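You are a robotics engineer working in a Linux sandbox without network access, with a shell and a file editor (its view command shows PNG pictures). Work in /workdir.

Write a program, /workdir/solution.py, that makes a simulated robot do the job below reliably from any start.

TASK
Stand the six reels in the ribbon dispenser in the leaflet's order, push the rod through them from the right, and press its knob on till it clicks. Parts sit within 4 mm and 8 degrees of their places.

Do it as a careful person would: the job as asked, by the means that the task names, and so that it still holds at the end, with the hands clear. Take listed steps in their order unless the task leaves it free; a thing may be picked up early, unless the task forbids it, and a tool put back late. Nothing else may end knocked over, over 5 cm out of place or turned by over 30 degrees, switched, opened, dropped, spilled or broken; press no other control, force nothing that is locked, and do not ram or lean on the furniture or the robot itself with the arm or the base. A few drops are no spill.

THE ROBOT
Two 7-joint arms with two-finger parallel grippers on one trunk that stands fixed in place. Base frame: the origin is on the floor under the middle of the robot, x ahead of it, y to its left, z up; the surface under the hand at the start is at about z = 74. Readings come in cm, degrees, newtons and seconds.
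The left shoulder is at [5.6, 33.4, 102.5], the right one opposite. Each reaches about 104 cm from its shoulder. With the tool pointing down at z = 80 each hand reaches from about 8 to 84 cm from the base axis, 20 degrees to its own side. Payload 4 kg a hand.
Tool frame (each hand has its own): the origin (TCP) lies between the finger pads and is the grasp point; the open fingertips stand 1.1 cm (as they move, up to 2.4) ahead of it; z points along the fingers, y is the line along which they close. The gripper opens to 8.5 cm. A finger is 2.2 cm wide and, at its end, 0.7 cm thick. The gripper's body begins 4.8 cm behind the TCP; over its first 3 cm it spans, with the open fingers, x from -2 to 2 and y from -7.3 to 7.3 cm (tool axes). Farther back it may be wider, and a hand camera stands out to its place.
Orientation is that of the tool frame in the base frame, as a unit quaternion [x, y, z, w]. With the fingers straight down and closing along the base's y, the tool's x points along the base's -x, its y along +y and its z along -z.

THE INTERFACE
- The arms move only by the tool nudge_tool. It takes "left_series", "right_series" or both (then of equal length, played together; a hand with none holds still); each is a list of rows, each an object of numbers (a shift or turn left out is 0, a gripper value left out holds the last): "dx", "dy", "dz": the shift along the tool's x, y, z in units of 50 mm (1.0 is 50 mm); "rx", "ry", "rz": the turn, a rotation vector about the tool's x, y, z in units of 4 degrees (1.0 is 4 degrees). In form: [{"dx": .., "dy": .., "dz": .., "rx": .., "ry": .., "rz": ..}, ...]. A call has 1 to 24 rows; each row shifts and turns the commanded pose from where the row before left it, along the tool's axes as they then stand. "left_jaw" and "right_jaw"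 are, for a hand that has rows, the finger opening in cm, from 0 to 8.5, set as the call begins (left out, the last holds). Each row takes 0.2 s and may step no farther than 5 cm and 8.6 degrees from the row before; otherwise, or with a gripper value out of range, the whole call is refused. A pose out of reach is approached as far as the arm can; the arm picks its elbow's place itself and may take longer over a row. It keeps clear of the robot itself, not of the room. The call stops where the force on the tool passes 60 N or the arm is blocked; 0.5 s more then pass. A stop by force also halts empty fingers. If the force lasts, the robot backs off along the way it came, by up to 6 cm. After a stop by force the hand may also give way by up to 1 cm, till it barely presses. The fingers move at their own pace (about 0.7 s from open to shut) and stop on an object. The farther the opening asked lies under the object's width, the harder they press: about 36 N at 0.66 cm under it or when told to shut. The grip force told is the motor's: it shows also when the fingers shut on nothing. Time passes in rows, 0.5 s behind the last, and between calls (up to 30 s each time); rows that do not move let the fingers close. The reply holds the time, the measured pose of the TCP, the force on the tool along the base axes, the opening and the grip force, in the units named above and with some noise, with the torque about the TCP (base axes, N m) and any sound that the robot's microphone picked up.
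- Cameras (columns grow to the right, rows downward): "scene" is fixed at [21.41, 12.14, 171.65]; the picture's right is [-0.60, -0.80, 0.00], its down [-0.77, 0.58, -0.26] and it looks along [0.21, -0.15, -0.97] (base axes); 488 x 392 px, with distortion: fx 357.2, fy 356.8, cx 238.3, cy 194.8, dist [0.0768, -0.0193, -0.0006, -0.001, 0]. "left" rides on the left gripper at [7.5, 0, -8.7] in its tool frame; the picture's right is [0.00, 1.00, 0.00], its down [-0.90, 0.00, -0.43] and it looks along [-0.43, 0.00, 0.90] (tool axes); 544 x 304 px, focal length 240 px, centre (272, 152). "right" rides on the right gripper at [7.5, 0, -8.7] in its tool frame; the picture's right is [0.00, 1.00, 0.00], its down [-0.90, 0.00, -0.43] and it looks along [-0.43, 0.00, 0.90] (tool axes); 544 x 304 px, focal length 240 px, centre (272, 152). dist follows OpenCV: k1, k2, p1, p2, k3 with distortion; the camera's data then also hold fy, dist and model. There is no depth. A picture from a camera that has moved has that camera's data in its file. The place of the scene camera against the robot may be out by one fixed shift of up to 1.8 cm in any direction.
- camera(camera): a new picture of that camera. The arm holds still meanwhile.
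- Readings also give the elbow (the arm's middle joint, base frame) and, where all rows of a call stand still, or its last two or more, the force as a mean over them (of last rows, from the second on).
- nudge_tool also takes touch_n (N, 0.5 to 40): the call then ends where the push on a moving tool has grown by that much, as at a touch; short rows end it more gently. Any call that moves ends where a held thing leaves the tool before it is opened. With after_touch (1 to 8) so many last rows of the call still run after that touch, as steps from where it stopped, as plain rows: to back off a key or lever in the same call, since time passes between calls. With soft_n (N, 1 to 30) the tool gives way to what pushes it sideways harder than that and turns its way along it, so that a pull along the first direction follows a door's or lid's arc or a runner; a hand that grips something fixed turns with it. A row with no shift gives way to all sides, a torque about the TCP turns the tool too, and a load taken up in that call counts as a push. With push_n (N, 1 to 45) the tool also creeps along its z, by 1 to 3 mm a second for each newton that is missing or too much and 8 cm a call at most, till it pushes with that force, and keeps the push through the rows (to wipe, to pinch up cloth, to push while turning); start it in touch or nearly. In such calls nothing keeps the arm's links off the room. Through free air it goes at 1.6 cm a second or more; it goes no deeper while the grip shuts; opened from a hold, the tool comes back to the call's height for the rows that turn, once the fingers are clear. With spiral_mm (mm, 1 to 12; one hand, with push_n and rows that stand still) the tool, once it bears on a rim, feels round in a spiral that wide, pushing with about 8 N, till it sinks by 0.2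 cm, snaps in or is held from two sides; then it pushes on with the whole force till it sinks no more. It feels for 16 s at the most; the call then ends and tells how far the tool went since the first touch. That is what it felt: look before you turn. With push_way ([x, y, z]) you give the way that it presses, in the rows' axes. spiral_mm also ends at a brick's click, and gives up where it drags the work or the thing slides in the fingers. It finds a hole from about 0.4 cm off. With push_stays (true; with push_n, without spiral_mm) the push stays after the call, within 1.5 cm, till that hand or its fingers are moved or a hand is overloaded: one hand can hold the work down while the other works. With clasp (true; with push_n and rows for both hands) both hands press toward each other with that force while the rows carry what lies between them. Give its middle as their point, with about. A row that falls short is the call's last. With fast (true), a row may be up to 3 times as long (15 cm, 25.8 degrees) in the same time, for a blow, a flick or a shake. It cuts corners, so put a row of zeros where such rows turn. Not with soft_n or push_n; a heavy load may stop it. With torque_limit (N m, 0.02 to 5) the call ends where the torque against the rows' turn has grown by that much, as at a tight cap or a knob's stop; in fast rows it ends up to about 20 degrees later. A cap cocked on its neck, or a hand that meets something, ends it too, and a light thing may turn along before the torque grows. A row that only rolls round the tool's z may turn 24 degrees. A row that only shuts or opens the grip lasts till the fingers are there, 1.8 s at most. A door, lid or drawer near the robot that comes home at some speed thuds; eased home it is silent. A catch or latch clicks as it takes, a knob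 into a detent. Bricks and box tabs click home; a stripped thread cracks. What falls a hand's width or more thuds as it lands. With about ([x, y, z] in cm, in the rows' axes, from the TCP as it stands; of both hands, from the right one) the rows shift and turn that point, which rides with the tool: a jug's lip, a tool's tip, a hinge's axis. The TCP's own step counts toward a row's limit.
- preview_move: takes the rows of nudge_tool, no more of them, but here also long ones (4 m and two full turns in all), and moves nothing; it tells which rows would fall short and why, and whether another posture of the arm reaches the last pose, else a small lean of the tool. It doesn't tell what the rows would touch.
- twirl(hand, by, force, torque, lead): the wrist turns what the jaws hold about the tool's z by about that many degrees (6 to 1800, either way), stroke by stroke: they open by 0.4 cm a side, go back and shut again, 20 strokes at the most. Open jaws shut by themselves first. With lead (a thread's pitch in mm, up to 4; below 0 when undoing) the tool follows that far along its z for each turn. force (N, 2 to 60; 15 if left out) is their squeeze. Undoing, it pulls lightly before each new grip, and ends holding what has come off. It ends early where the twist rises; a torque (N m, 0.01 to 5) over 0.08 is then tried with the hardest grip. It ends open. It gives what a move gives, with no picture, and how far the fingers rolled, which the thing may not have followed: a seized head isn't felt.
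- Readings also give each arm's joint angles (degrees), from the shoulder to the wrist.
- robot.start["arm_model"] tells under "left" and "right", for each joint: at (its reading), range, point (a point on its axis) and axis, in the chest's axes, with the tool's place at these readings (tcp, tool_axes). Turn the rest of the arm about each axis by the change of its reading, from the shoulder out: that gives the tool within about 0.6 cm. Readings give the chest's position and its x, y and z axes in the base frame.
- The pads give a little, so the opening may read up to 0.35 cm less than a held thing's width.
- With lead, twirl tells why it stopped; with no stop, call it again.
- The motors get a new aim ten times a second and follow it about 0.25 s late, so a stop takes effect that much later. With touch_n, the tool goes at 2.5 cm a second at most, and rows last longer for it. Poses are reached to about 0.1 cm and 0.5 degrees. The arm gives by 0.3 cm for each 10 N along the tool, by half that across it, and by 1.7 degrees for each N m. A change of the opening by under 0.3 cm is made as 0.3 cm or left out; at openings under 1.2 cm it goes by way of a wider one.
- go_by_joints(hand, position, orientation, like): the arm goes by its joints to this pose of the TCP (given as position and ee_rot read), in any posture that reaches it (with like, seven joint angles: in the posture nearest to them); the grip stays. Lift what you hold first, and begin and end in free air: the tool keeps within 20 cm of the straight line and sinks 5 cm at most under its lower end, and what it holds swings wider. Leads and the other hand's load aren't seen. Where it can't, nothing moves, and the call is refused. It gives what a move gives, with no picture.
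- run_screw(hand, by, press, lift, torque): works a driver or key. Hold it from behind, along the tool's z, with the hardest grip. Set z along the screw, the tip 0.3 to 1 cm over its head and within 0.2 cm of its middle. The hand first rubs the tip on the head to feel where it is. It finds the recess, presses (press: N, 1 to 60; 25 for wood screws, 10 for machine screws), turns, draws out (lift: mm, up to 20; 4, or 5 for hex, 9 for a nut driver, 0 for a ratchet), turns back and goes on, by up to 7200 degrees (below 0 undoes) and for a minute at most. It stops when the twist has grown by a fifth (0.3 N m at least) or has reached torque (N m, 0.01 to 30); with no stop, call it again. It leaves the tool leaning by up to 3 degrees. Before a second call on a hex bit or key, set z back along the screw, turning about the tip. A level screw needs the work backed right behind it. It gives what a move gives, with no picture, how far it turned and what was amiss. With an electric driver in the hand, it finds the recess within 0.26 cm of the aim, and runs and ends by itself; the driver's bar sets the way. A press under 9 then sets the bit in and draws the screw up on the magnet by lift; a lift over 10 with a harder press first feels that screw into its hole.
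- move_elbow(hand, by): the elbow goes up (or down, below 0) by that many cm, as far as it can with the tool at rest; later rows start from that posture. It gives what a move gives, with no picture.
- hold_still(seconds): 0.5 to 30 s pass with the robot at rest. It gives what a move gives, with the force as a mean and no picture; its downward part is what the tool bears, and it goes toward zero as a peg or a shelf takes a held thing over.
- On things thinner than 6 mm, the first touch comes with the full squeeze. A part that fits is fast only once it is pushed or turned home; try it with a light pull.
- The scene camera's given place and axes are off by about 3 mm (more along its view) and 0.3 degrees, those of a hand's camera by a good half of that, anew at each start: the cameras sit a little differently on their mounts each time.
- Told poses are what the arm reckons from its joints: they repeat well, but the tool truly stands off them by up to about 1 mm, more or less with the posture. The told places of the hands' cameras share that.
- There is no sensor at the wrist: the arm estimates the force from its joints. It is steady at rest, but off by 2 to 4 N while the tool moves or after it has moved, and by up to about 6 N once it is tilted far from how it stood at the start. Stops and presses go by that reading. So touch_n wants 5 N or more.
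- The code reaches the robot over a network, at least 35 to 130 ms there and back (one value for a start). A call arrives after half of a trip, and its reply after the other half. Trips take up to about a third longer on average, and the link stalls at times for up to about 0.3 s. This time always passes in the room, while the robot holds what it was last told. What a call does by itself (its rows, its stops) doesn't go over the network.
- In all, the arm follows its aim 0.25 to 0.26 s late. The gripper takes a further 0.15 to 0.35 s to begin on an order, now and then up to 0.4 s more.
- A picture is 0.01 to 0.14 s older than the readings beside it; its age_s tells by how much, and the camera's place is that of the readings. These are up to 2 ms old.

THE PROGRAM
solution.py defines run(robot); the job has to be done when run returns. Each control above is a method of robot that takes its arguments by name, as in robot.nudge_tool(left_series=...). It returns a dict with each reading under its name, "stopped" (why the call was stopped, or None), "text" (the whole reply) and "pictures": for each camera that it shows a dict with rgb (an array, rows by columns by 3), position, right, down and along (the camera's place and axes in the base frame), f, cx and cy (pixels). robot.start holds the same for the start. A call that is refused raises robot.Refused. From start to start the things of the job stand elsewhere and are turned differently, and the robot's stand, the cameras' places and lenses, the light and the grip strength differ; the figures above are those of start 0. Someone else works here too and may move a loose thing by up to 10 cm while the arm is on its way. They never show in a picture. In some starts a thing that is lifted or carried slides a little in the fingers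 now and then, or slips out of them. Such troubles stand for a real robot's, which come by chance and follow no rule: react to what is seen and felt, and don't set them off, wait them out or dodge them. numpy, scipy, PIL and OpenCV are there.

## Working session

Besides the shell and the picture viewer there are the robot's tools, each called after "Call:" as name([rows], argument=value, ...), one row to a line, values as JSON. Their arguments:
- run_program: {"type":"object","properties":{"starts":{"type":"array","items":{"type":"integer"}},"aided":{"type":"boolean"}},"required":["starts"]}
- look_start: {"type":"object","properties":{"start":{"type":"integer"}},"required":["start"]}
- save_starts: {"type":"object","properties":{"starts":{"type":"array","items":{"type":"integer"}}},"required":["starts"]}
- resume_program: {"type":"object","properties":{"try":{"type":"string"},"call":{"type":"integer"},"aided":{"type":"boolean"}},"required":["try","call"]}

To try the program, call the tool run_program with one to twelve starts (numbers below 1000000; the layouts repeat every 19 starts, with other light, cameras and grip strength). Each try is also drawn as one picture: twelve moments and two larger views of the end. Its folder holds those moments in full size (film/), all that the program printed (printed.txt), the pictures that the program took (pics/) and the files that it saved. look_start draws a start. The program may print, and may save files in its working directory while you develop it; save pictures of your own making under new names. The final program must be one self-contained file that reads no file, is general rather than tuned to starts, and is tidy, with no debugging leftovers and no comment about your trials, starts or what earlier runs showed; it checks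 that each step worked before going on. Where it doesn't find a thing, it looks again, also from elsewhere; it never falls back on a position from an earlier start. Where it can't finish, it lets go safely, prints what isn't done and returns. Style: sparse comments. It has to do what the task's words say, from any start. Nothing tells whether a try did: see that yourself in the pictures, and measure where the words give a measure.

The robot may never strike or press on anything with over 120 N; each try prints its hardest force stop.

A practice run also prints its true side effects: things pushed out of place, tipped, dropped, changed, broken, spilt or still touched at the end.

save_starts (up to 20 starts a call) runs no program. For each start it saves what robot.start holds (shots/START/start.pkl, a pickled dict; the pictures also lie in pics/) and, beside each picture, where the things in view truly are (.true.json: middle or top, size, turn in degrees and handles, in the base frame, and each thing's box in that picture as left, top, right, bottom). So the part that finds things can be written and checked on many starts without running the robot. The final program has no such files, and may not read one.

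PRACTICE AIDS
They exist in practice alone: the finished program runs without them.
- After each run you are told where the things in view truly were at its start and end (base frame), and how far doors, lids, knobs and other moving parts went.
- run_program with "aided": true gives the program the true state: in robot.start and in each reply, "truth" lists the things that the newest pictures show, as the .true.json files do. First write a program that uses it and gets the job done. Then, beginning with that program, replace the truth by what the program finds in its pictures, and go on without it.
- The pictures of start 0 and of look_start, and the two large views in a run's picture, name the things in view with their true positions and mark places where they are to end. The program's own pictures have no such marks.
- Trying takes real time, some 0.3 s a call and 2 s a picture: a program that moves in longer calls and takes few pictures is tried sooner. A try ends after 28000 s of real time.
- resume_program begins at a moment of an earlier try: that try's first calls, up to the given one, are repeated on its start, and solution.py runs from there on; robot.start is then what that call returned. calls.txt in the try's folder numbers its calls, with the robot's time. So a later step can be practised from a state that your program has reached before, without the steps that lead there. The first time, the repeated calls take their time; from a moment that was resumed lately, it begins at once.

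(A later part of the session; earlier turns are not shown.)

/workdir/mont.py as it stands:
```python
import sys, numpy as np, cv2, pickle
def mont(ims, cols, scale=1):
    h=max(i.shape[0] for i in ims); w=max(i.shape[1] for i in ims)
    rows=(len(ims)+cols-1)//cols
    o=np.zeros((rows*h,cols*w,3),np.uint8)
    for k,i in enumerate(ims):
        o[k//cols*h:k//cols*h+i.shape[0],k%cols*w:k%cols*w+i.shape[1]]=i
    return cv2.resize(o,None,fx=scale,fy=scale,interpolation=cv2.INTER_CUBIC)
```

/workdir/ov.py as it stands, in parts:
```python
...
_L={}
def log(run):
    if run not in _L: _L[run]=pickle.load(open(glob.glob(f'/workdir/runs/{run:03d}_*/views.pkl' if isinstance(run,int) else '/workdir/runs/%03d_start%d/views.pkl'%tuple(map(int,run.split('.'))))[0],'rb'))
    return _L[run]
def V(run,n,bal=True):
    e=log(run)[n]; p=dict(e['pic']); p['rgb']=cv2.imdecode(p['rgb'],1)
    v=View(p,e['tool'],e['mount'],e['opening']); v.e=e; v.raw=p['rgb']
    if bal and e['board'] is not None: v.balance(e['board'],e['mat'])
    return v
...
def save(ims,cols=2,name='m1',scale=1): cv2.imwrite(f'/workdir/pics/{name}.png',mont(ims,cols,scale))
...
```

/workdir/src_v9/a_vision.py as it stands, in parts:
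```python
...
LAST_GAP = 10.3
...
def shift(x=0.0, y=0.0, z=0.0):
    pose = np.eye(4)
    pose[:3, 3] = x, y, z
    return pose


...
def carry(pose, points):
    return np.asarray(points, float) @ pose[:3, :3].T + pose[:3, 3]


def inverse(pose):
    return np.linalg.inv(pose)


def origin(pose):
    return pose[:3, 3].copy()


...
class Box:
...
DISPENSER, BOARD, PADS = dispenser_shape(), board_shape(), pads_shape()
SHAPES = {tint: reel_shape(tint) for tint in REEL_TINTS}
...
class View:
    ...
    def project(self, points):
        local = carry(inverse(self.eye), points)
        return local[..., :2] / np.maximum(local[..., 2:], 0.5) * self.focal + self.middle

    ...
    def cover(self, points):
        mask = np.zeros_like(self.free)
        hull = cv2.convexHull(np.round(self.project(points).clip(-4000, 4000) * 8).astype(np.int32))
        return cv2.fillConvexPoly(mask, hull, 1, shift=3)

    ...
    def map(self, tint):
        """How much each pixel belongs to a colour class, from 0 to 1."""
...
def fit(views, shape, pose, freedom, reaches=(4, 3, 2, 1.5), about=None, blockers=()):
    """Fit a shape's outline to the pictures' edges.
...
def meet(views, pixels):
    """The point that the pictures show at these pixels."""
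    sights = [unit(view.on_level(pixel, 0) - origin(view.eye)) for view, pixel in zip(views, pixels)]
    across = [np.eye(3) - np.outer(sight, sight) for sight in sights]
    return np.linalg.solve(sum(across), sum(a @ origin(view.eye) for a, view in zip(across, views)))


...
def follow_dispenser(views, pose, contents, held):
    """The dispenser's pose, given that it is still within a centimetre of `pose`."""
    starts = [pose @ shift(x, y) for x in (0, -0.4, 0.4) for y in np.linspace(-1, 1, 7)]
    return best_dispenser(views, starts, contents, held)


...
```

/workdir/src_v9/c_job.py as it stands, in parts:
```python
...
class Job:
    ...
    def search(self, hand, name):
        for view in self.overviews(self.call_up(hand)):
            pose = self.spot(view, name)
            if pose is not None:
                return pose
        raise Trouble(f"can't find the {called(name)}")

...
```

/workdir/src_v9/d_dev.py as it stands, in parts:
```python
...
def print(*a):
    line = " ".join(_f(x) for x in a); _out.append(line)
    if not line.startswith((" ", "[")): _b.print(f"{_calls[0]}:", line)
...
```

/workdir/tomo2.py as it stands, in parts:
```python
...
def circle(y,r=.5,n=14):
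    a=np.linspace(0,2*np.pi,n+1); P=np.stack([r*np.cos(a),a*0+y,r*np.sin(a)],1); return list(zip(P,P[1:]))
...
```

```bash
cd /workdir && sed -n 1,350p src/c_job.py
```

```text
REEL_GRIP = facing((0, 0, 2.8), 0)
KNOB_GRIP = facing((0, 0.4, fingertip(2) - 0.55), 270)
CRADLE_HEIGHT = 0.6
DROP = 1.0
TRIES = 5
# Where the rod's tip is aimed, try by try: beside and above the middle of a hole.
AIMS = ((0, 0), (0, 0.05), (0, 0.2), (-0.15, 0.05), (0.15, 0.05), (0, -0.15))


class Job:
    def __init__(self, robot):
        self.rig = Rig(robot)
        self.left, self.right = self.rig.left, self.rig.right
        self.board = self.dispenser = self.order = None
        self.seen, self.handled, self.seated = {}, collections.Counter(), set()
        self.rod_in = self.threaded = self.snapped = False

    # Looking

    def look(self, hand):
        view = hand.view()
        hand.mat_chroma = view.balance(self.board, hand.mat_chroma)
        return view

    def park(self, hand):
        goal = facing((40, self.board[1, 3] + 43 * hand.sign, TABLE_Z + 28), 90 * hand.sign)
        hand.unwind()
        if apart(hand.aim, goal)[0] > 1:
            hand.travel(goal, jaw=OPEN)

    def call_up(self, hand):
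        """Make room for a hand, unless the other one is holding something."""
        if not hand.other.load:
            self.park(hand.other)
        hand.unwind()
        return hand

    def overviews(self, hand):
        """Pictures of the board, the first from over its middle."""
        for x, y, height in ((3, 0, 31), (3, 20, 27), (3, -15, 27), (-8, -10, 29), (-8, 20, 29), (12, 0, 29)):
            taken = carry(inverse(self.board), origin(hand.other.pose))[1]
            y = hand.sign * max(y, hand.sign * taken + 24)
            hand.travel(hand.easy(self.board @ shift(x, y), facing((0, 0, height), 0, 10)), jaw=OPEN)
            yield self.look(hand)

    def slot(self, index):
        return shift(0, (2.5 - index) * SLOT_PITCH)

    def contents(self):
        return [(SHAPES[self.order[index]], self.slot(index)) for index in self.seated]

    def loads(self):
        return [(SHAPES[hand.load], hand.held) for hand in (self.left, self.right) if hand.load in SHAPES]

    def assembly(self):
        return [(shape, self.dispenser @ pose) for shape, pose in [(DISPENSER, shift()), *self.contents()]]

    def spot(self, view, name):
        if self.dispenser is not None:
            view.hide(carry(self.dispenser, np.vstack([solid.corners for solid in DISPENSER.solids])))
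        if name == "rod":
            return find_rod(view, self.board)
        return find_round(view, SHAPES[name], self.board, CRADLE_HEIGHT * (name == "knob"))

    def search(self, hand, name):
        for view in self.overviews(self.call_up(hand)):
            pose = self.spot(view, name)
            if pose is not None:
                return pose
        raise Trouble(f"can't find the {called(name)}")

    def search_dispenser(self, hand):
        """Find the dispenser anywhere on the board; returns the picture that shows it."""
        centre = carry(self.board, (5, 0, HOLE_HEIGHT))
        for count, view in enumerate(self.overviews(self.call_up(hand))):
            yaws = np.arange(-90, 90, 2.5) if count else np.arange(-30, 31, 2.5)
            pose, support = find_dispenser([view], centre, 26, yaws, self.contents(), (0,) if self.seated else (0, 180))
            if self.handled["dispenser"] and not self.seated:
                tilted, its_support = tilted_dispenser(view, pose)
                if tilt_of(tilted) > 4 and its_support > support + 0.08:
                    pose, support = tilted, its_support
            if support > 0.68:
                self.dispenser = pose
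                return view
        raise Trouble("can't find the dispenser")

    def track(self, views):
        """Bring the dispenser's pose up to date; returns how far it has moved, or None if it is lost."""
        pose, support = follow_dispenser(views, self.dispenser, self.contents(), self.loads())
        if support < 0.82:
            yaws = yaw_of(self.dispenser) + np.arange(-30, 31, 2.5)
            found = find_dispenser(views, origin(self.dispenser), 12, yaws, self.contents())
            if found[1] > support + 0.03:
                pose, support = found
        if support < 0.62:
            return None
        moved = max(apart(self.dispenser @ shift(0, y), pose @ shift(0, y))[0] for y in (HALF_LENGTH, -HALF_LENGTH))
        self.dispenser = pose
        return moved

    def hover(self, hand, aim):
        """Go to the pose that `aim` gives for the dispenser where it now is; returns the picture from there."""
        for _ in range(4):
            hand.travel(aim(), jaw=None if hand.load else OPEN)
            view = self.look(hand)
            moved = self.track([view])
            if moved is None:
                if hand.load:
                    break
                self.search_dispenser(hand)
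            elif moved < 1.5:
                return view
        raise Trouble("lost sight of the dispenser")

    def look_into(self, hand):
        return self.hover(self.call_up(hand), lambda: hand.easy(self.dispenser, facing((0, 0, 0), 0, -5) @ back(13)))

    def shows_reel(self, view, index):
        return filled(view, self.order[index], self.dispenser @ self.slot(index)) > 0.4

    def in_dispenser(self, point, margin):
        return np.all(abs(carry(inverse(self.dispenser), point)[:2]) < (HALF_WIDTH + margin, HALF_LENGTH + margin))

    # Getting ready

    def find_board(self):
        views = []
        for hand in (self.left, self.right):
            hand.calibrate(self.rig.reply["pictures"][hand.side])
            views.append(hand.view(self.rig.reply["pictures"][hand.side]))
        for hand in (self.left, self.right):
            hand.settle()
        for x, y in ((0, 0), (50, -15), (65, -15), (40, -15), (55, -35), (55, 5)):
            if x:
                self.right.travel(self.right.easy(shift(x, y, TABLE_Z), facing((0, 0, 33), 0)))
                views = views[-2:] + [self.right.view()]
            self.board, support = find_board(views, (50, -10, TABLE_Z + BOARD_HEIGHT))
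            if support > 0.5:
                view = next(self.overviews(self.call_up(self.right)))
                self.board, support = find_board([view], origin(self.board))
                if support > 0.5:
                    return
        raise Trouble("can't find the board")

    def read_leaflet(self):
        hand, readings = self.call_up(self.right), collections.Counter()
        for y, distance in ((-11, 16), (-2, 14), (-20, 14), (-11, 11), (7, 14), (-29, 14), (-2, 10), (-20, 10)):
            frame = self.board @ shift(24, y, 5.5)
            hand.travel(hand.easy(frame, facing((0, 0, 0), 0, -25) @ back(distance), (0, -20, 0)), jaw=OPEN)
            view = hand.view()
            view.chroma -= hand.mat_chroma
            order = read_order(view, frame[2, 3])
            if order:
                readings[tuple(order)] += 1
            if 2 in readings.values():
                break
        if not readings:
            raise Trouble("can't read the leaflet")
        self.order = max(readings, key=readings.get)

    def is_straight(self):
        place = inverse(self.board) @ self.dispenser
        return abs(yaw_of(place)) < 5 and tilt_of(place) < 3 and 4.5 < place[0, 3] < 12.6 and -8 < place[1, 3] < 14

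    def straighten(self):
        """Have the dispenser stand as in the leaflet: label to the front, with room at both ends."""
        hand = self.call_up(self.right)

        def toward(point):
            return self.dispenser @ spin(Z * 180 * (carry(inverse(self.dispenser), point)[0] > 0))

        def viewpoint():
            return hand.easy(toward(hand.shoulder * (1, 0, 0)), facing((0, 0, 0), 0, -15) @ back(12))

        for _ in range(5):
            view = self.hover(hand, viewpoint)
            front = toward(origin(view.eye))
            self.dispenser = front @ spin(Z * 180 * (not labelled(view, front)))
            if self.is_straight():
                return
            place = inverse(self.board) @ self.dispenser
            flipped = abs(yaw_of(place)) > 90
            goal = self.board @ shift(np.clip(place[0, 3], 6.5, 10), np.clip(place[1, 3], -5, 11), HOLE_HEIGHT)
            grasp = self.dispenser @ facing((0, 0, -0.4), -90)
            if hand.stretch(grasp) > 1:
                goal = self.board @ shift(6.5, np.clip(place[1, 3], -5, 3), HOLE_HEIGHT) @ spin(Z * 180 * flipped)
                grasp = hand.easy(self.dispenser @ spin(Z * 180 * flipped), facing((0, 0, -0.4), -90), (35, 0, 0))
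            self.take(hand, "dispenser", self.dispenser, grasp, OPEN, 2 * HALF_WIDTH)
            way = [shift(0, 0, 0.8) @ pose for pose in (self.dispenser, goal)]
            if apart(self.dispenser, goal)[1] > 30 or apart(self.dispenser, goal)[0] > 5 or tilt_of(place) > 3:
                middle = carry(self.board, (4, np.clip(place[1, 3], -3, 3), HOLE_HEIGHT))
                way = [self.dispenser, placed(middle, yaw_of(self.dispenser)), placed(middle, yaw_of(goal)), goal]
                way = [shift(0, 0, 4.5) @ pose for pose in way]
            hand.go(*(pose @ inverse(hand.grip) for pose in way), step=2)
            hand.taken_at = goal @ inverse(hand.grip)
            self.set_down(hand)
            self.dispenser = goal
        raise Trouble("can't set the dispenser straight")

    # Handling

    def take(self, hand, name, pose, grasp, jaw, width, leeway=1.0):
        self.handled[name] += 1
        self.call_up(hand).travel(grasp @ back(4), jaw=jaw)
        if not hand.move(grasp, step=1, touch_n=8) and apart(hand.pose, grasp)[0] > 0.3 * leeway:
            hand.go(grasp @ back(4))
            raise Trouble(f"the fingers met something beside the {called(name)}")
        hand.set_jaw(width - 0.8)
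        if not -0.37 < hand.opening - width < 0.2 * leeway or hand.reading("grasp_force") < 12:
            self.release(hand, jaw)
            raise Trouble(f"missed the {called(name)}")
        # The fingers have centred it and set it square.
        slip = origin(inverse(grasp) @ hand.pose) * (1, 0, 1)
        hand.load, hand.grip, hand.taken_at = name, shift(*-slip) @ inverse(grasp) @ pose, grasp

    def release(self, hand, jaw):
        hand.load = None
        hand.set_jaw(min(OPEN, jaw))
        hand.go(hand.aim @ back(4.5), step=2)

    def set_down(self, hand):
        hand.move(shift(0, 0, -0.1) @ hand.taken_at, step=1, touch_n=8)
        self.release(hand, hand.opening + 1.7)

    def put_back(self, hand):
        """Let go of whatever is held, where it is safe, and lift the hand."""
        with contextlib.suppress(Trouble):
            if hand.load == "rod" and self.rod_in or hand.load == "knob" and self.snapped:
                self.release(hand, 3.4)
            elif hand.load:
                hand.travel(shift(0, 0, 3) @ hand.taken_at)
        with contextlib.suppress(Trouble):
            if hand.load:
                self.set_down(hand)
        with contextlib.suppress(Trouble):
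            hand.move(shift(0, 0, max(0, TRAVEL_Z - hand.aim[2, 3])) @ hand.aim)

    def turn_over(self, name, pose):
        """Set a part that leans or lies on a face on its rim, in a free place of the board."""
        radius = SHAPES[name].parts[0].radius
        jaw, floor = 2 * radius + 1.2, ground(self.board, origin(pose)) - pose[2, 3]
        things = self.assembly() + [(SHAPES[other], at) for other, at in self.seen.items() if at is not None]
        yaws, grasps = np.arange(0, 360, 10) + 3 * self.handled[name], []

        def merit(hand, tool):
            outward = tool[:2, 2] @ unit(origin(tool) - hand.shoulder)[:2]
            return 4 * min(clearance(tool, jaw, things), 1.5) - max(hand.stretch(tool), -5) + 3 * outward

        for hand, yaw in itertools.product((self.right, self.left), yaws):
            frame = placed(origin(pose), yaw)
            x, skew, z = frame[:3, :3].T @ pose[:3, 1] * np.sign(pose[2, 1])
            turn = np.degrees(np.arctan2(z, x))
            if abs(skew) < 0.15 and turn < 96:
                lean = np.sin(np.radians(0.39 * turn))
                tip = min(0.9 * lean, radius - 1.1), 0, max(-0.8, floor + 0.3 + 1.1 * lean)
                grasp = frame @ facing(tip, 0, -0.39 * turn) @ back(fingertip(2 * radius))
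                relative = spin(Y * turn) @ inverse(frame) @ grasp
                grasps.append((merit(hand, grasp) - 15 * abs(skew), hand, grasp, relative))
        for _, hand, grasp, relative in sorted(grasps, key=lambda option: -option[0])[:12]:
            way = [shift(0, 0, 10) @ grasp, grasp @ back(4), grasp, shift(0, 0, 10) @ grasp]
            if not self.call_up(hand).reaches(*way):
                continue
            places = [self.board @ placed((-9, y * hand.sign, radius), yaw) for y in (7, 2) for yaw in yaws[::2]]
            for place in sorted(places, key=lambda place: -merit(hand, place @ relative))[:6]:
                goal = place @ relative
                if hand.reaches(*way, shift(0, 0, 10) @ goal, goal, goal @ back(4.5)):
                    self.take(hand, name, pose, grasp, jaw, 2 * radius, leeway=2.5)
                    hand.travel(shift(0, 0, 2) @ goal, height=TABLE_Z + 13, step=3)
                    hand.taken_at = goal
                    self.set_down(hand)
                    self.seen[name] = place @ spin(Z * 90)
                    return
        raise Trouble(f"can't reach the fallen {called(name)}")

    def close_in(self, hand, name, viewpoint):
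        """Find a loose part and look at it from close by, till it is where it was expected."""
        pose = self.seen.pop(name, None)
        for roll in (0, 0, 180, 180, 90):
            if pose is None:
                pose = self.search(hand, name)
            self.call_up(hand).travel(viewpoint(pose) @ spin(Z * roll), jaw=OPEN)
            view = self.look(hand)
            expected, pose = pose, self.spot(view, name)
            if pose is not None and apart(viewpoint(pose), viewpoint(expected))[0] < 2:
                return pose, view
        raise Trouble(f"can't get a good look at the {called(name)}")

    # The reels

    def handiest(self, *poses):
        def effort(hand):
            across = max(-hand.sign * (pose[1, 3] - self.board[1, 3]) for pose in poses)
            return 1000 * (across > 27) + sum(max(0, hand.span(pose @ REEL_GRIP) - 58) ** 2 for pose in poses)

        return min((self.right, self.left), key=effort)

    def survey(self, name, point):
        """The pose of a reel that may have fallen, or None."""
        hand, views = self.call_up(self.left if point[1] > self.board[1, 3] + 8 else self.right), []
        for y, yaw in ((7, 0), (-7, 0), (0, 90 * hand.sign)):
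            hand.travel(hand.easy(shift(*point), facing((0, y, 10.5), yaw)), jaw=OPEN)
            views.append(self.look(hand))
        return find_fallen(views, SHAPES[name], point)

    def strayed(self, name):
        """The pose of a reel that has dropped into the dispenser, or None."""
        view = self.look_into(self.right)
        points = [view.on_level(centre, self.dispenser[2, 3] + 1) for _, centre in patches(view, name, 500, thinnest=7)]
        reel = next((self.survey(name, point) for point in points if self.in_dispenser(point, 3)), None)
        for index in sorted(set(range(6)) - self.seated):
            fits = reel is None or apart(reel, self.dispenser @ self.slot(index))[0] < 1.1 and abs(rise_of(reel)) < 20
            if fits and self.stands(self.call_up(self.right), name, index):
                return self.dispenser @ self.slot(index)
        return reel

    def draw_aside(self, hand, x, y, way):
        """Drag what lies at a place in the dispenser along it, with the shut fingertips."""
        touch = hand.easy(self.dispenser @ shift(x, y), facing((0, 0, 0.6), 0) @ back(fingertip(0)))
        self.call_up(hand).travel(touch @ back(3), jaw=0)
        hand.move(touch, step=0.3, touch_n=5)
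        hand.move(shift(*self.dispenser[:3, 1] * way) @ hand.aim, step=0.3)
        hand.go(hand.aim @ back(4))

    def lift_out(self, name, reel):
        """Lay a reel that lies across the dispenser's slots on the board, or first make room for the fingers."""
        hand, width = self.right, 2 * REEL_RADIUS + 0.25
        x, y, _ = carry(inverse(self.dispenser), origin(reel))
        faces = [self.slot(index)[1, 3] + s * REEL_WIDTH / 2 for index in self.seated for s in (1, -1)]
        room = min((y - face for face in (*faces, HALF_LENGTH - WALL, WALL - HALF_LENGTH)), key=abs)
        if abs(room) < width / 2 + 1.2:
            self.draw_aside(hand, x, y, 1.6 * np.sign(room))
            return
        relative = facing((0, 0, -0.8), 0) @ back(fingertip(width))
        grasp = hand.easy(self.dispenser @ shift(x, y), relative)
        self.take(hand, name, reel, grasp, width + 0.5 + 0.3 * (self.handled[name] % 2), width, leeway=3)
        hand.taken_at = hand.easy(self.board @ shift(-9, -2, 1.7), relative)
        self.put_back(hand)
        self.seen[name] = self.board @ shift(-9, -2, 1)

    def locate_reel(self, name, goal):
        if self.seen.get(name) is None:
            if self.handled[name] and (reel := self.strayed(name)) is not None:
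                return reel
            self.seen[name] = self.search(self.right, name)
        if self.handled[name] or abs(rise_of(self.seen[name])) > 30:
            return self.survey(name, origin(self.seen.pop(name)))
        hand = self.handiest(self.seen[name], goal)
        reel, _ = self.close_in(hand, name, lambda pose: hand.easy(shift(*origin(pose)), REEL_GRIP @ back(6.7)))
```

```bash
cd /workdir && sed -n 351,700p src/c_job.py
```

```text
        return reel if abs(rise_of(reel)) < 12 else self.survey(name, origin(reel))

    def take_reel(self, name, index):
        """Returns the hand that holds it, or None if it stands in its slot already."""
        for _ in range(5):
            goal = self.dispenser @ self.slot(index)
            reel = self.locate_reel(name, goal)
            if reel is None:
                continue
            if np.allclose(reel, self.dispenser @ self.slot(index)):
                return None
            inside = self.in_dispenser(origin(reel), 0)
            if abs(rise_of(reel)) > (50 if inside else (35, 50, 15)[self.handled[name] // 2 % 3]):
                (self.lift_out if inside else self.turn_over)(name, reel)
                continue
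            hand, grip = self.handiest(reel, goal), REEL_GRIP @ back(0.8 * inside)
            flip = 180 * (abs(wrap(yaw_of(reel) - 70 * hand.sign)) > 90)
            grasp = hand.easy(placed(origin(reel), yaw_of(reel), rise_of(reel)) @ spin(Z * flip), grip)
            jaw = REEL_WIDTH + ((0.9, 0.5)[self.handled[name] % 2] if inside else (2, 2, 0.9)[self.handled[name] % 3])
            self.take(hand, name, grasp @ inverse(grip), grasp, jaw, REEL_WIDTH, leeway=3 if inside else 1)
            return hand
        raise Trouble(f"can't pick the {name} reel up")

    def stand_reel(self, index):
        name = self.order[index]
        hand = self.take_reel(name, index)
        if hand is None:
            return

        def over(height):
            return hand.easy(shift(0, 0, height) @ self.dispenser @ self.slot(index), inverse(hand.grip))

        self.hover(hand, lambda: over(7))
        hand.go(over(6))
        # A reel that has slid down in the fingers meets the floor early.
        if not hand.move(over(DROP), step=1, touch_n=8) and apart(hand.pose, over(DROP))[0] > 1.4:
            raise Trouble(f"the {name} reel doesn't go into its slot")
        self.release(hand, REEL_WIDTH + 0.5)
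        if not self.stands(hand, name, index):
            raise Trouble(f"the {name} reel doesn't stand in its slot")

    def stands(self, hand, name, index):
        """Whether a reel stands in a slot. It is viewed aslant, so that an empty slot shows wood."""
        view = self.hover(hand, lambda: hand.easy(self.dispenser @ self.slot(index), shift(0, 5, 7.2) @ REEL_GRIP))
        return filled(view, name, self.dispenser @ self.slot(index)) > 0.65

    # The rod

    def watch(self, y, yaw):
        """Where the left hand looks at a point on the dispenser's axis."""
        return self.left.easy(self.dispenser @ shift(0, y), facing((0, 0, 0), yaw, -12, -8) @ back(9.5), (-30, -25, 0))

    def watch_exit(self, yaw):
        return self.left.easy(self.dispenser @ shift(0, LAST_GAP), facing((0, 0, 0), yaw, -12) @ back(9.5))

    def grip_rod(self, rod, support):
        if support < 0.4:
            raise Trouble("can't see the rod well")
        point = carry(rod, -Y * (SHAFT_LENGTH + HANDLE_LENGTH - 1.5))
        depth = np.clip(point[2] - ground(self.board, point) - 0.5, 0.5, 1.2)
        relative = facing(carry(inverse(rod), point), -270, 0, 15) @ back(fingertip(2 * HANDLE_RADIUS) - depth)
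        self.take(self.right, "rod", rod, rod @ relative, 3.5, 2 * HANDLE_RADIUS)

    def bring_rod(self):
        """Take the rod by its handle and hold it in front of the dispenser's right hole."""
        hand = self.right

        def viewpoint(pose, yaw=0):
            return hand.easy(shift(*carry(pose, -Y * 19)), facing((0, 0, 12), yaw))

        rod, view = self.close_in(hand, "rod", viewpoint)
        hand.travel(viewpoint(rod, -180))
        self.grip_rod(*fit([view, self.look(hand)], SHAPES["rod"], rod, [0.5, 0.5, 0.6, 2, 0, 2], WIDE,
                           blockers=self.assembly()))
        hand.go(shift(0, 0, self.dispenser[2, 3] + 4.5 - hand.held[2, 3]) @ hand.aim, step=1.5)
        self.hover(self.left, lambda: self.watch(0, 0) @ back(5))
        if not self.is_straight():
            raise Trouble("the dispenser has been moved")
        hand.go(shift(0, 0, 4.5) @ self.rod_at(-HALF_LENGTH - 2.5), step=3)
        hand.go(self.rod_at(-HALF_LENGTH - 2.5), step=1.5)

    def retake_rod(self):
        """Grip the rod again where it sticks in the dispenser."""
        hand = self.call_up(self.right)
        views = [self.hover(hand, lambda: hand.easy(self.dispenser @ shift(0, -18), facing((0, 0, 14), yaw)))
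                 for yaw in (0, -180)]
        starts = [self.dispenser @ placed(-Y * HALF_LENGTH, 0, rise) @ shift(0, depth)
                  for depth in np.arange(SHAFT_LENGTH, 0, -1) for rise in (0, 5, 10)]
        self.grip_rod(*best_fit(views, HANDLE, starts, [0.5, 0.6, 0.6, 2, 0, 1], WIDE, about=starts[0] @ shift(0, -26),
                                blockers=self.assembly()))
        hand.go(self.rod_at(self.along(hand)), step=0.5)

    def rod_at(self, y):
        return self.right.easy(self.dispenser @ shift(0, y), inverse(self.right.grip))

    def along(self, hand):
        """How far the held thing's origin is along the dispenser's axis."""
        return carry(inverse(self.dispenser), origin(hand.held))[1]

    def both_sides(self, viewpoint):
        """Two pictures of the dispenser, each with its camera's pose set right against it."""
        left, views = self.left, []
        for yaw in (0, 180) if left.angles(left.aim)[0] < 90 else (180, 0):
            left.go(viewpoint(yaw))
            views.append(self.look(left))
        moved = self.track(views)
        if moved is None or moved > 2:
            raise Trouble("the dispenser isn't where it was")
        for view in views:
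            pose, _ = fit([view], DISPENSER, self.dispenser, [0.1] * 6, (2, 1.5, 1.2), view.eye, self.assembly()[1:])
            view.eye = self.dispenser @ inverse(pose) @ view.eye
        return views

    def measure_rod(self):
        """Measure the held rod in front of the dispenser."""
        views = self.both_sides(lambda yaw: self.watch(-HALF_LENGTH, yaw))
        starts = [self.right.pose @ spin(Y * droop) @ self.right.grip for droop in (0, -2, 2, -4, 4, -6, 6)]
        rod, support = best_fit(views, SHAFT, starts, [0.5, 0.3, 0.5, 2, 0, 2], WIDE, blockers=self.assembly())
        if support < 0.4:
            raise Trouble("can't see the rod's tip")
        return rod

    def measure_tip(self):
        """Measure how the rod has turned in the hand from its tip, which is in the last gap."""
        tip = find_tip(self.both_sides(self.watch_exit), self.dispenser)
        handle = self.right.held @ shift(0, -SHAFT_LENGTH)
        return handle @ spin(np.degrees(np.cross(Y, unit(carry(inverse(handle), tip))))) @ shift(0, SHAFT_LENGTH)

    def aim_rod(self, point):
        """Lay the rod along the dispenser's axis, with its tip at a point."""
        hand, axis = self.right, self.dispenser[:3, 1]
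        for _ in range(8):
            skew = np.degrees(np.cross(hand.held[:3, 1], axis))
            if hand.held[:3, 1] @ axis < 0.96:
                raise Trouble("the rod lies askew in the hand")
            if np.linalg.norm(skew) < 0.15:
                break
            pivot, gain = origin(hand.held), 1 if np.linalg.norm(skew) > 0.6 else 0.6
            hand.move(shift(*pivot + gain * (point - pivot)) @ spin(gain * skew) @ shift(*-pivot) @ hand.aim, step=1)
        hand.trim(point, 0.04)

    def line_up(self, measure, *place):
        """Measure and aim by turns till the tip is seen at a place in the dispenser's frame."""
        for _ in range(4):
            rod = measure()
            self.right.grip = inverse(self.right.pose) @ rod
            self.aim_rod(carry(self.dispenser, place))
            x, y, z = carry(inverse(self.dispenser), origin(rod)) - place
            if np.hypot(x, z) < 0.15 and abs(y) < 0.5:
                return

    def slide(self, hand, y, **options):
        """Move the held thing's origin along the dispenser's axis to y."""
        hand.move(shift(*self.dispenser[:3, 1] * (y - self.along(hand))) @ hand.aim, step=0.5, **options)

    def feed_rod(self, end, *stops):
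        """Push the tip from stop to stop, watching one end; tells whether it went without shoving the dispenser."""
        if end > 0:
            self.left.go(self.watch_exit(180 * (self.left.angles(self.left.aim)[0] > 90)))
        before, start = self.look(self.left), self.dispenser
        for y in stops:
            way = abs(y - self.along(self.right))
            self.slide(self.right, y, touch_n=12)
            self.dispenser = start @ shift(0, np.clip(shove(before, self.look(self.left), start, end), -1, way + 1))
            if self.along(self.right) < y - 0.45:
                return False
        return True

    def pass_reels(self, x, z):
        door = -HALF_LENGTH - 0.8
        if self.rod_in:
            self.slide(self.right, door)
            self.rod_in = False
        self.line_up(self.measure_rod, x, door, z)
        self.rod_in = True
        return self.feed_rod(-1, -HALF_LENGTH + 1) and self.feed_rod(1, -4, 3, LAST_GAP)

    def pass_wall(self):
        """Push the rod home; tells whether its tip is seen outside the far wall."""
        for attempt, (x, z) in enumerate(AIMS[:4]):
            if attempt:
                self.slide(self.right, LAST_GAP)
                self.line_up(self.measure_tip, x, LAST_GAP, z)
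            self.feed_rod(1, HALF_LENGTH, KNOB_SEAT - 0.05)
            if filled(self.look(self.left), "brass", self.dispenser @ shift(0, KNOB_SEAT - 0.65), SHAFT_RADIUS) > 0.5:
                return True
        return False

    def thread_rod(self):
        self.threaded = False
        if self.rod_in:
            self.hover(self.left, lambda: self.watch(6, 180))
            self.threaded = self.along(self.right) > LAST_GAP - 0.5 and self.pass_wall()
        self.threaded = self.threaded or any(self.pass_reels(*aim) and self.pass_wall() for aim in AIMS)
        if not self.threaded:
            self.slide(self.right, -HALF_LENGTH - 2.5)
            self.rod_in = False
            raise Trouble("the rod doesn't go through")

    # The knob

    def take_knob(self):
        hand, heading = self.left, yaw_of(self.board)

        def viewpoint(pose, yaw=90):
            return hand.easy(placed(origin(pose), heading), facing((0, 0, 8), yaw))

        for _ in range(4):
            knob, view = self.close_in(hand, "knob", viewpoint)
            views = [view]
            for yaw in (180, 270 if hand.angles(hand.aim)[0] < 180 else 90):
                hand.go(viewpoint(knob, yaw))
                views.append(self.look(hand))
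            starts = [placed(origin(knob), heading + yaw) for yaw in range(-90, 90, 30)] + [placed(origin(knob), 0, 90)]
            knob, support = best_fit(views, SHAPES["knob"], starts, [0.4, 0.4, 0.4, 3, 0, 6], WIDE,
                                     blockers=self.assembly())
            if support < 0.5:
                break
            if abs(rise_of(knob)) > 45:
                self.turn_over("knob", knob)
            elif abs(wrap(yaw_of(knob) - heading, 0, 180)) > 20:
                self.seen["knob"], heading = knob, wrap(yaw_of(knob), 0, 180)
            else:
                knob = max((knob, knob @ spin(Z * 180)), key=lambda pose: bore_shade(views, pose))
                self.take(hand, "knob", knob, knob @ KNOB_GRIP, 3.4, 2 * KNOB_RADIUS)
                return
        raise Trouble("can't see the knob well")

    def knob_in_hand(self, view):
        """Where the held knob is seen, in the tool frame."""
        starts = [self.left.held @ shift(0, y, z) for y in (0, -0.25, 0.25, -0.5) for z in (0, -0.25)]
        pose, support = best_fit([view], BARE_KNOB, starts, [0.05, 0.3, 0.3, 0, 0, 0])
        if support < 0.6:
            raise Trouble("the knob doesn't sit well in the hand")
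        return carry(inverse(self.left.pose), origin(pose))

    def tip_aside(self, view):
        """How far to the side of the dispenser's axis the rod's tip is seen."""
        starts = [self.dispenser @ shift(x, self.along(self.right) + y) for x in (0, -0.35, 0.35) for y in (0, -0.3)]
        pose, support = best_fit([view], TIP, starts, [0.4, 0.4, 0, 0, 0, 0], (5, 4, 3, 2))
        return carry(inverse(self.dispenser), origin(pose))[0] * (support > 0.5)

    def press_knob(self):
        hand, axis, home = self.left, self.dispenser[:3, 1], self.right.pose

        def knob_at(y):
            return hand.easy(self.dispenser @ shift(0, y), inverse(hand.grip))

        def gap():
            return self.along(hand) - self.along(self.right)

        self.take_knob()
        seen_at = self.knob_in_hand(self.look(hand))
        hand.travel(knob_at(KNOB_SEAT + 4), height=TABLE_Z + 12, step=3)
        for x, z in ((0, 0.1), (0, 0.3), (0, -0.1), (0, 0.5), (0, -0.3), (0.2, 0.1), (-0.2, 0.1)):
            tip = self.along(self.right)
            hand.go(knob_at(tip + 2.7))
            view = self.look(hand)
            slid = self.knob_in_hand(view) - seen_at
            if np.linalg.norm(slid) > 0.14:
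                hand.grip, seen_at = shift(*slid) @ hand.grip, seen_at + slid
            x += self.tip_aside(view)
            hand.go(knob_at(tip + 1.7))
            hand.trim(carry(self.dispenser, (x, tip + 1.7, z)), 0.04)
            self.slide(hand, tip + 0.25, touch_n=6)
            if gap() > 0.65:
                continue
            start = hand.aim
            self.rig.heard.clear()
            while np.dot(hand.reading("force"), axis) < 32 and gap() > -1 and apart(start, hand.aim)[0] < 5:
                hand.move(shift(*-0.4 * axis) @ hand.aim, step=0.25)
                self.snapped = any("snap" in sound or "click" in sound for sound in self.rig.heard)
                if self.snapped:
                    break
            hand.move(start, step=0.5)
            if self.snapped:
                return
            # The right hand has given way under the push.
            hand.go(knob_at(tip + 2.7))
            self.right.aim = self.right.pose
            self.right.move(home, step=0.5, touch_n=12)
        raise Trouble("the knob doesn't click on")

    # The whole job

    def work(self):
        if self.board is None:
            self.find_board()
        if self.order is None:
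            self.read_leaflet()
        if not self.rod_in:
            view = self.search_dispenser(self.right)
            self.seen = {name: self.spot(view, name) for name in SHAPES}
            self.straighten()
            if self.seated:
                view = self.look_into(self.right)
                self.seated = {index for index in self.seated if self.shows_reel(view, index)}
            for index in sorted(set(range(6)) - self.seated):
                self.stand_reel(index)
                self.seated.add(index)
            self.bring_rod()
        elif not self.right.load:
            self.retake_rod()
        self.thread_rod()
        self.press_knob()

    def inspect(self):
        """Which parts are not seen in their places."""
        view = self.look_into(self.left)
        missing = [f"the {name} reel" for index, name in enumerate(self.order) if not self.shows_reel(view, index)]
        ends = ("rod", "brown", -HALF_LENGTH - 1.9, HANDLE_RADIUS), ("knob", "red", KNOB_SEAT + 0.3, KNOB_RADIUS)
        return missing + [f"the {name}" for name, tint, y, radius in ends
                          if filled(view, tint, self.dispenser @ shift(0, y), radius) < 0.4]

    def undone(self):
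        steps = [(f"the reel for slot {index + 1}", index in self.seated) for index in range(6)]
        return [name for name, done in (*steps, ("the rod", self.threaded), ("the knob", self.snapped)) if not done]


def run(robot):
    job, setbacks = Job(robot), collections.Counter()
    while job.undone() and setbacks[len(job.undone())] < TRIES:
        try:
            job.work()
        except Trouble as trouble:
            print(f"Setback: {trouble}.")
            setbacks[len(job.undone())] += 1
            job.put_back(job.left)
            if not job.rod_in:
                job.put_back(job.right)
    for hand in (job.left, job.right):
        job.put_back(hand)
    undone = job.undone()
    try:
        undone = undone or job.inspect()
        if job.board is not None:
            for hand in (job.left, job.right):
                job.park(hand)
    except Trouble as trouble:
        print(f"Last look: {trouble}.")
    print("Not done: " + ", ".join(undone) + "." if undone else "Done.")
```

```bash
cd /workdir && ls runs | tail -30; grep -H -A0 "measure_tip" runs/048_*/log.txt runs/047_*/log.txt | cut -c1-220; cat t36.py
```

```text
042_start1014
042_start1015
042_start1016
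042_start1017
042_start1018
042_start1019
042_start1020
042_start1021
042_start1022
042_start1023
043_start1014
044_start1014
045_start1014
046_start1014
047_start1014
047_start77
047_start78
047_start79
048_start80
048_start81
048_start82
048_start83
048_start84
048_start85
048_start86
048_start87
048_start88
048_start89
048_start90
048_start91
runs/048_start80/log.txt:   measure_tip [-0.13 10.39 -0.01] yaw 0.2 rise -0.1 believed [-0.12 10.39 -0.01] TRUE [48.3, -26.3, 78.5] 179.0 90
--
runs/048_start82/log.txt:   measure_tip [ 0.07 10.23  0.23] yaw -0.2 rise 0.7 believed [ 0.12 10.24  0.07] TRUE [56.4, -10.7, 78.5] -178.0 89
--
runs/048_start83/log.txt:   measure_tip [ 0.05 10.25  0.12] yaw -0.2 rise 0.2 believed [ 0.02 10.25  0.03] TRUE [72.3, -17.8, 78.5] -180.0 90
--
runs/048_start84/log.txt:   measure_tip [-0.11 10.29  0.19] yaw 0.1 rise 0.5 believed [-0.04 10.29 -0.05] TRUE [56.5, -3.8, 78.4] -177.0 90
--
runs/048_start85/log.txt:   measure_tip [-0.24 10.4   0.05] yaw 0.5 rise 0.2 believed [-0.15 10.41 -0.1 ] TRUE [63.6, -9.0, 78.4] -180.0 90
--
runs/048_start86/log.txt:   measure_tip [-0.03 10.23  0.1 ] yaw 0.2 rise 0.1 believed [ 0.03 10.23 -0.03] TRUE [53.0, -3.1, 78.5] -179.0 90
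--
runs/048_start87/log.txt:   measure_tip [ 0.14 10.39 -0.04] yaw -0.1 rise 0.3 believed [ 0.22 10.39 -0.23] TRUE [46.6, -16.2, 78.4] 180.0 90
--
runs/048_start88/log.txt:   measure_tip [-0.   10.23  0.23] yaw 0.1 rise 0.5 believed [ 0.08 10.23  0.  ] TRUE [57.0, -13.6, 78.5] 180.0 90
--
runs/048_start89/log.txt:   measure_tip [-0.04 10.33  0.19] yaw 0.2 rise 0.5 believed [ 0.03 10.33 -0.03] TRUE [47.1, -6.1, 78.5] 177.0 90
--
runs/048_start90/log.txt:   measure_tip [ 0.05 10.27  0.07] yaw -0.2 rise -0.3 believed [ 0.06 10.27  0.23] TRUE [56.1, -15.0, 78.7] 177.0 91
--
runs/048_start91/log.txt:   measure_tip [-0.18 10.39  0.05] yaw 0.6 rise 0.2 believed [-0.02 10.39 -0.06] TRUE [47.8, -17.5, 78.5] 176.0 91
--
runs/047_start1014/log.txt:   measure_tip [ 0.01 10.22 -0.17] yaw 0.2 rise -0.6 believed [-0.04 10.22 -0.38] TRUE [72.4, -17.5, 78.5] 178.0 91
--
runs/047_start77/log.txt:   measure_tip [ 0.4  10.32  0.3 ] yaw -1.0 rise 0.7 believed [ 0.42 10.32  0.09] TRUE [51.4, -9.6, 78.5] -177.0 89
--
runs/047_start77/log.txt:   measure_tip [ 0.27 10.76  0.38] yaw -0.8 rise 0.9 believed [ 0.3  10.76  0.02] TRUE [51.3, -8.7, 78.5] -177.0 89
--
runs/047_start77/log.txt:   measure_tip [-0.04 10.28  0.12] yaw 0.1 rise 0.3 believed [ 0.01 10.28  0.03] TRUE [51.3, -9.2, 78.4] -179.0 90
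--
runs/047_start77/log.txt:   measure_tip [ 0.15 10.86  0.34] yaw -0.7 rise 0.8 believed [-0.11 10.86  0.2 ] TRUE [51.1, -8.2, 78.5] -177.0 89
--
runs/047_start77/log.txt:   measure_tip [-0.11 10.29  0.23] yaw 0.4 rise -0.1 believed [ 0.03 10.29  0.19] TRUE [51.1, -8.8, 78.6] 179.0 90
--
runs/047_start78/log.txt:   measure_tip [-0.06 10.24  0.56] yaw 0.4 rise 1.4 believed [-0.02 10.24  0.36] TRUE [50.6, -15.4, 78.6] -177.0 89
--
runs/047_start78/log.txt:   measure_tip [-0.08 10.48  0.54] yaw 0.4 rise 1.5 believed [-0.05 10.49  0.3 ] TRUE [50.7, -14.6, 78.6] -177.0 89
--
runs/047_start78/log.txt:   measure_tip [-0.01 10.3   0.03] yaw 0.1 rise 0.0 believed [-0.02 10.3   0.05] TRUE [50.7, -14.8, 78.4] 178.0 90
--
runs/047_start79/log.txt:   measure_tip [-0.6  10.19 -0.03] yaw 1.4 rise -0.8 believed [-0.54 10.19 -0.  ] TRUE [46.3, -9.1, 78.6] 176.0 91
--
runs/047_start79/log.txt:   measure_tip [-0.55 10.41 -0.13] yaw 1.4 rise -0.9 believed [-0.58 10.41 -0.1 ] TRUE [46.3, -8.0, 78.5] 175.0 91
--
runs/047_start79/log.txt:   measure_tip [ 0.02 10.45 -0.09] yaw -0.0 rise -0.6 believed [ 0.01 10.45  0.05] TRUE [46.5, -8.1, 78.5] 176.0 91
from ov import *
from ov import _L
import os
for d in sorted(glob.glob('runs/04[078]*')+glob.glob('runs/03[456]*')):
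    run='%d.%s'%(int(d[5:8]),d.split('start')[1]); L=log(run); worst=(0,)
    for n,e in enumerate(L):
        if e['board'] is None: continue
        v=V(run,n,False)
        inner = v.cover(carry(e['board'], np.array([(1, 1, 0), (1, -1, 0), (-1, -1, 0), (-1, 1, 0)]) * (13, 28, 0)))
        c=v.chroma[inner&v.free>0]
        a=c[np.linalg.norm(c-e['mat'],axis=1)<0.2]; a=np.median(a,0) if len(a)>25000 else e['mat']
        b=c[np.linalg.norm(c-np.median(c,0),axis=1)<0.2] if len(c) else c; b=np.median(b,0) if len(b)>25000 else e['mat']
        worst=max(worst,(np.linalg.norm(a-b),n))
    print(run,np.round(worst,3),end='; '); _L.clear()
```

```bash
cd /workdir && cat > t37.py <<'E'
from ov import *
from ov import _L
import re
def pairs(run):
    txt=open(glob.glob('runs/%03d_start%d/log.txt'%tuple(map(int,run.split('.'))))[0]).read().split('\n')
    for i,l in enumerate(txt):
        if 'measure_tip' in l:
            for j in range(i-1,i-6,-1):
                m=re.search(r'follow_dispenser \(v(\d+), v(\d+)\)',txt[j])
                if m: yield int(m[1]),int(m[2]),l; break
def est(views,disp,mode):
    px=[]
    for view in views:
        gap = view.cover(carry(disp @ shift(0, LAST_GAP), Box((-0.8, -0.5, -0.8), (0.8, 0.2, 0.8)).corners)) > 0
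        if mode[0]=='y': val=view.rgb[gap] @ (0.5, 0.5, -1)
        else: val=view.log[gap]@(0.5,0.5,-1)
        lo,hi=np.median(val),val.max()
        t=lo+(hi-lo)*mode[1]
        w=np.maximum(val-t,1e-6) if mode[2] is None else np.clip(val-t,1e-6,(hi-lo)*mode[2])
        px.append(np.average(np.argwhere(gap),0,w)[::-1])
    return carry(inverse(disp),meet(views,px)),px
modes=[('y',.5,None),('y',.3,.1),('y',.2,.1),('y',.3,None),('l',.5,None),('l',.3,.2),('l',.5,.1)]
ims=[];R=[]
for d in sorted(glob.glob('runs/04[78]*')):
    run='%d.%s'%(int(d[5:8]),d.split('start')[1])
    for a,b,l in pairs(run):
        vs=[V(run,a),V(run,b)]
        seated=vs[0].e['seated']; order=vs[0].e['order']
        cont=[(SHAPES[order[i]],shift(0,(2.5-i)*3.4)) for i in seated]
        disp,_=follow_dispenser(vs,vs[0].e['dispenser'],cont,[])
        for v in vs:
            p,_=fit([v],DISPENSER,disp,[0.1]*6,(2,1.5,1.2),v.eye,[(s,disp@q) for s,q in cont]); v.eye=disp@inverse(p)@v.eye
        bel=carry(inverse(disp),origin(vs[1].e['held']['right'][1]))
        row=[est(vs,disp,m)[0][::2]-bel[::2] for m in modes]; R.append(row)
        print(run,bel[::2],*row)
        if run.startswith('48'):
          for v in vs:
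            c=v.project(carry(disp,(0,LAST_GAP,0))).astype(int); im=v.raw[c[1]-20:c[1]+20,c[0]-25:c[0]+25,::-1]
            im=cv2.resize(np.clip(im*2.0,0,255).astype(np.uint8),None,fx=5,fy=5,interpolation=cv2.INTER_CUBIC)
            q=(v.project(carry(disp,(bel[0],bel[1]-.2,bel[2])))-c+(25,20)+.5)*5; cv2.circle(im,tuple(q.astype(int)),2,(0,255,0),-1)
            ims.append(im)
    _L.clear()
R=np.array(R); print(R.mean(0).T,R.std(0).T,sep='\n')
save(ims,6)
E
python3 t37.py
```

```text
47.1014 [-0.04 -0.38] [0.05 0.22] [0.03 0.17] [0.04 0.15] [0.05 0.18] [-0.16 -0.14] [ 0.01 -0.14] [-0.02 -0.24]
47.77 [0.42 0.09] [-0.02  0.21] [-0.    0.06] [-0.01  0.06] [-0.01  0.14] [-0.07 -0.36] [-0.08 -0.07] [-0.07 -0.21]
47.77 [0.3  0.02] [-0.04  0.35] [-0.02  0.26] [-0.02  0.26] [-0.02  0.31] [-0.01 -0.05] [-0.03  0.19] [-0.02  0.03]
47.77 [0.01 0.03] [-0.06  0.09] [-0.04 -0.03] [-0.03 -0.06] [-0.05  0.04] [ 0.07 -0.21] [ 0.04 -0.18] [ 0.06 -0.14]
47.77 [-0.11  0.2 ] [0.25 0.12] [0.29 0.01] [0.28 0.03] [0.28 0.07] [ 0.5  -0.41] [ 0.43 -0.22] [ 0.46 -0.3 ]
47.77 [0.03 0.19] [-0.14  0.04] [-0.12 -0.03] [-0.11 -0.08] [-0.13  0.01] [-0.09 -0.31] [-0.12 -0.17] [-0.1  -0.25]
47.78 [-0.02  0.36] [-0.04  0.19] [-0.01  0.05] [0.   0.01] [-0.03  0.12] [ 0.09 -0.26] [ 0.07 -0.1 ] [ 0.09 -0.18]
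47.78 [-0.05  0.3 ] [-0.02  0.23] [-0.    0.14] [0.01 0.1 ] [-0.01  0.19] [ 0.1  -0.22] [ 0.11 -0.09] [ 0.13 -0.18]
47.78 [-0.02  0.05] [ 0.01 -0.02] [ 0.03 -0.15] [ 0.04 -0.2 ] [ 0.02 -0.08] [ 0.09 -0.42] [ 0.04 -0.3 ] [ 0.07 -0.4 ]
47.79 [-0.54 -0.  ] [-0.04 -0.02] [-0.02 -0.11] [-0.01 -0.14] [-0.03 -0.07] [ 0.1  -0.38] [ 0.02 -0.28] [ 0.08 -0.32]
47.79 [-0.58 -0.1 ] [ 0.04 -0.03] [ 0.06 -0.13] [ 0.06 -0.15] [ 0.06 -0.08] [ 0.12 -0.36] [ 0.07 -0.25] [ 0.09 -0.35]
47.79 [0.01 0.05] [ 0.01 -0.14] [ 0.02 -0.26] [ 0.01 -0.24] [ 0.02 -0.19] [ 0.02 -0.5 ] [ 0.02 -0.43] [ 0.02 -0.46]
48.80 [-0.12 -0.01] [-0.01 -0.  ] [ 0.02 -0.06] [ 0.03 -0.06] [ 0.   -0.03] [ 0.05 -0.27] [ 0.03 -0.2 ] [ 0.04 -0.22]
48.82 [0.12 0.07] [-0.05  0.16] [-0.03  0.07] [-0.03  0.07] [-0.04  0.12] [-0.04 -0.18] [-0.02 -0.15] [-0.06 -0.17]
48.83 [0.02 0.03] [0.03 0.1 ] [0.02 0.04] [0.02 0.01] [0.02 0.07] [ 0.17 -0.52] [ 0.13 -0.31] [ 0.15 -0.46]
48.84 [-0.04 -0.05] [-0.07  0.23] [-0.04  0.09] [-0.02  0.07] [-0.05  0.17] [-0.   -0.11] [-0.    0.03] [-0.02 -0.04]
48.85 [-0.15 -0.1 ] [-0.08  0.14] [-0.06  0.06] [-0.05  0.02] [-0.07  0.1 ] [ 0.01 -0.26] [ 0.03 -0.23] [ 0.01 -0.23]
48.86 [ 0.03 -0.03] [-0.06  0.12] [-0.02  0.01] [-0.02  0.01] [-0.04  0.07] [ 0.04 -0.12] [ 0.06 -0.16] [ 0.03 -0.06]
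48.87 [ 0.22 -0.23] [-0.08  0.19] [-0.06  0.1 ] [-0.05  0.11] [-0.07  0.15] [-0.04 -0.31] [-0.07 -0.15] [-0.06 -0.28]
48.88 [0.08 0.  ] [-0.08  0.22] [-0.07  0.1 ] [-0.06  0.08] [-0.07  0.16] [ 0.05 -0.09] [ 0.05 -0.04] [ 0.06 -0.06]
48.89 [ 0.03 -0.03] [-0.07  0.22] [-0.04  0.07] [-0.03  0.07] [-0.06  0.16] [ 0.1 -0.2] [ 0.05 -0.02] [ 0.09 -0.14]
48.90 [0.06 0.23] [-0.01 -0.16] [ 0.01 -0.27] [ 0.   -0.25] [-0.  -0.2] [ 0.04 -0.41] [ 0.02 -0.36] [ 0.03 -0.38]
48.91 [-0.02 -0.06] [-0.15  0.1 ] [-0.13  0.  ] [-0.13 -0.03] [-0.14  0.06] [-0.09 -0.23] [-0.09 -0.26] [-0.12 -0.27]
[[-0.03 -0.01 -0.   -0.02  0.05  0.03  0.04]
 [ 0.11  0.01 -0.01  0.06 -0.27 -0.17 -0.23]]
[[0.08 0.08 0.07 0.08 0.12 0.1  0.11]
 [0.12 0.12 0.12 0.12 0.13 0.13 0.13]]
```

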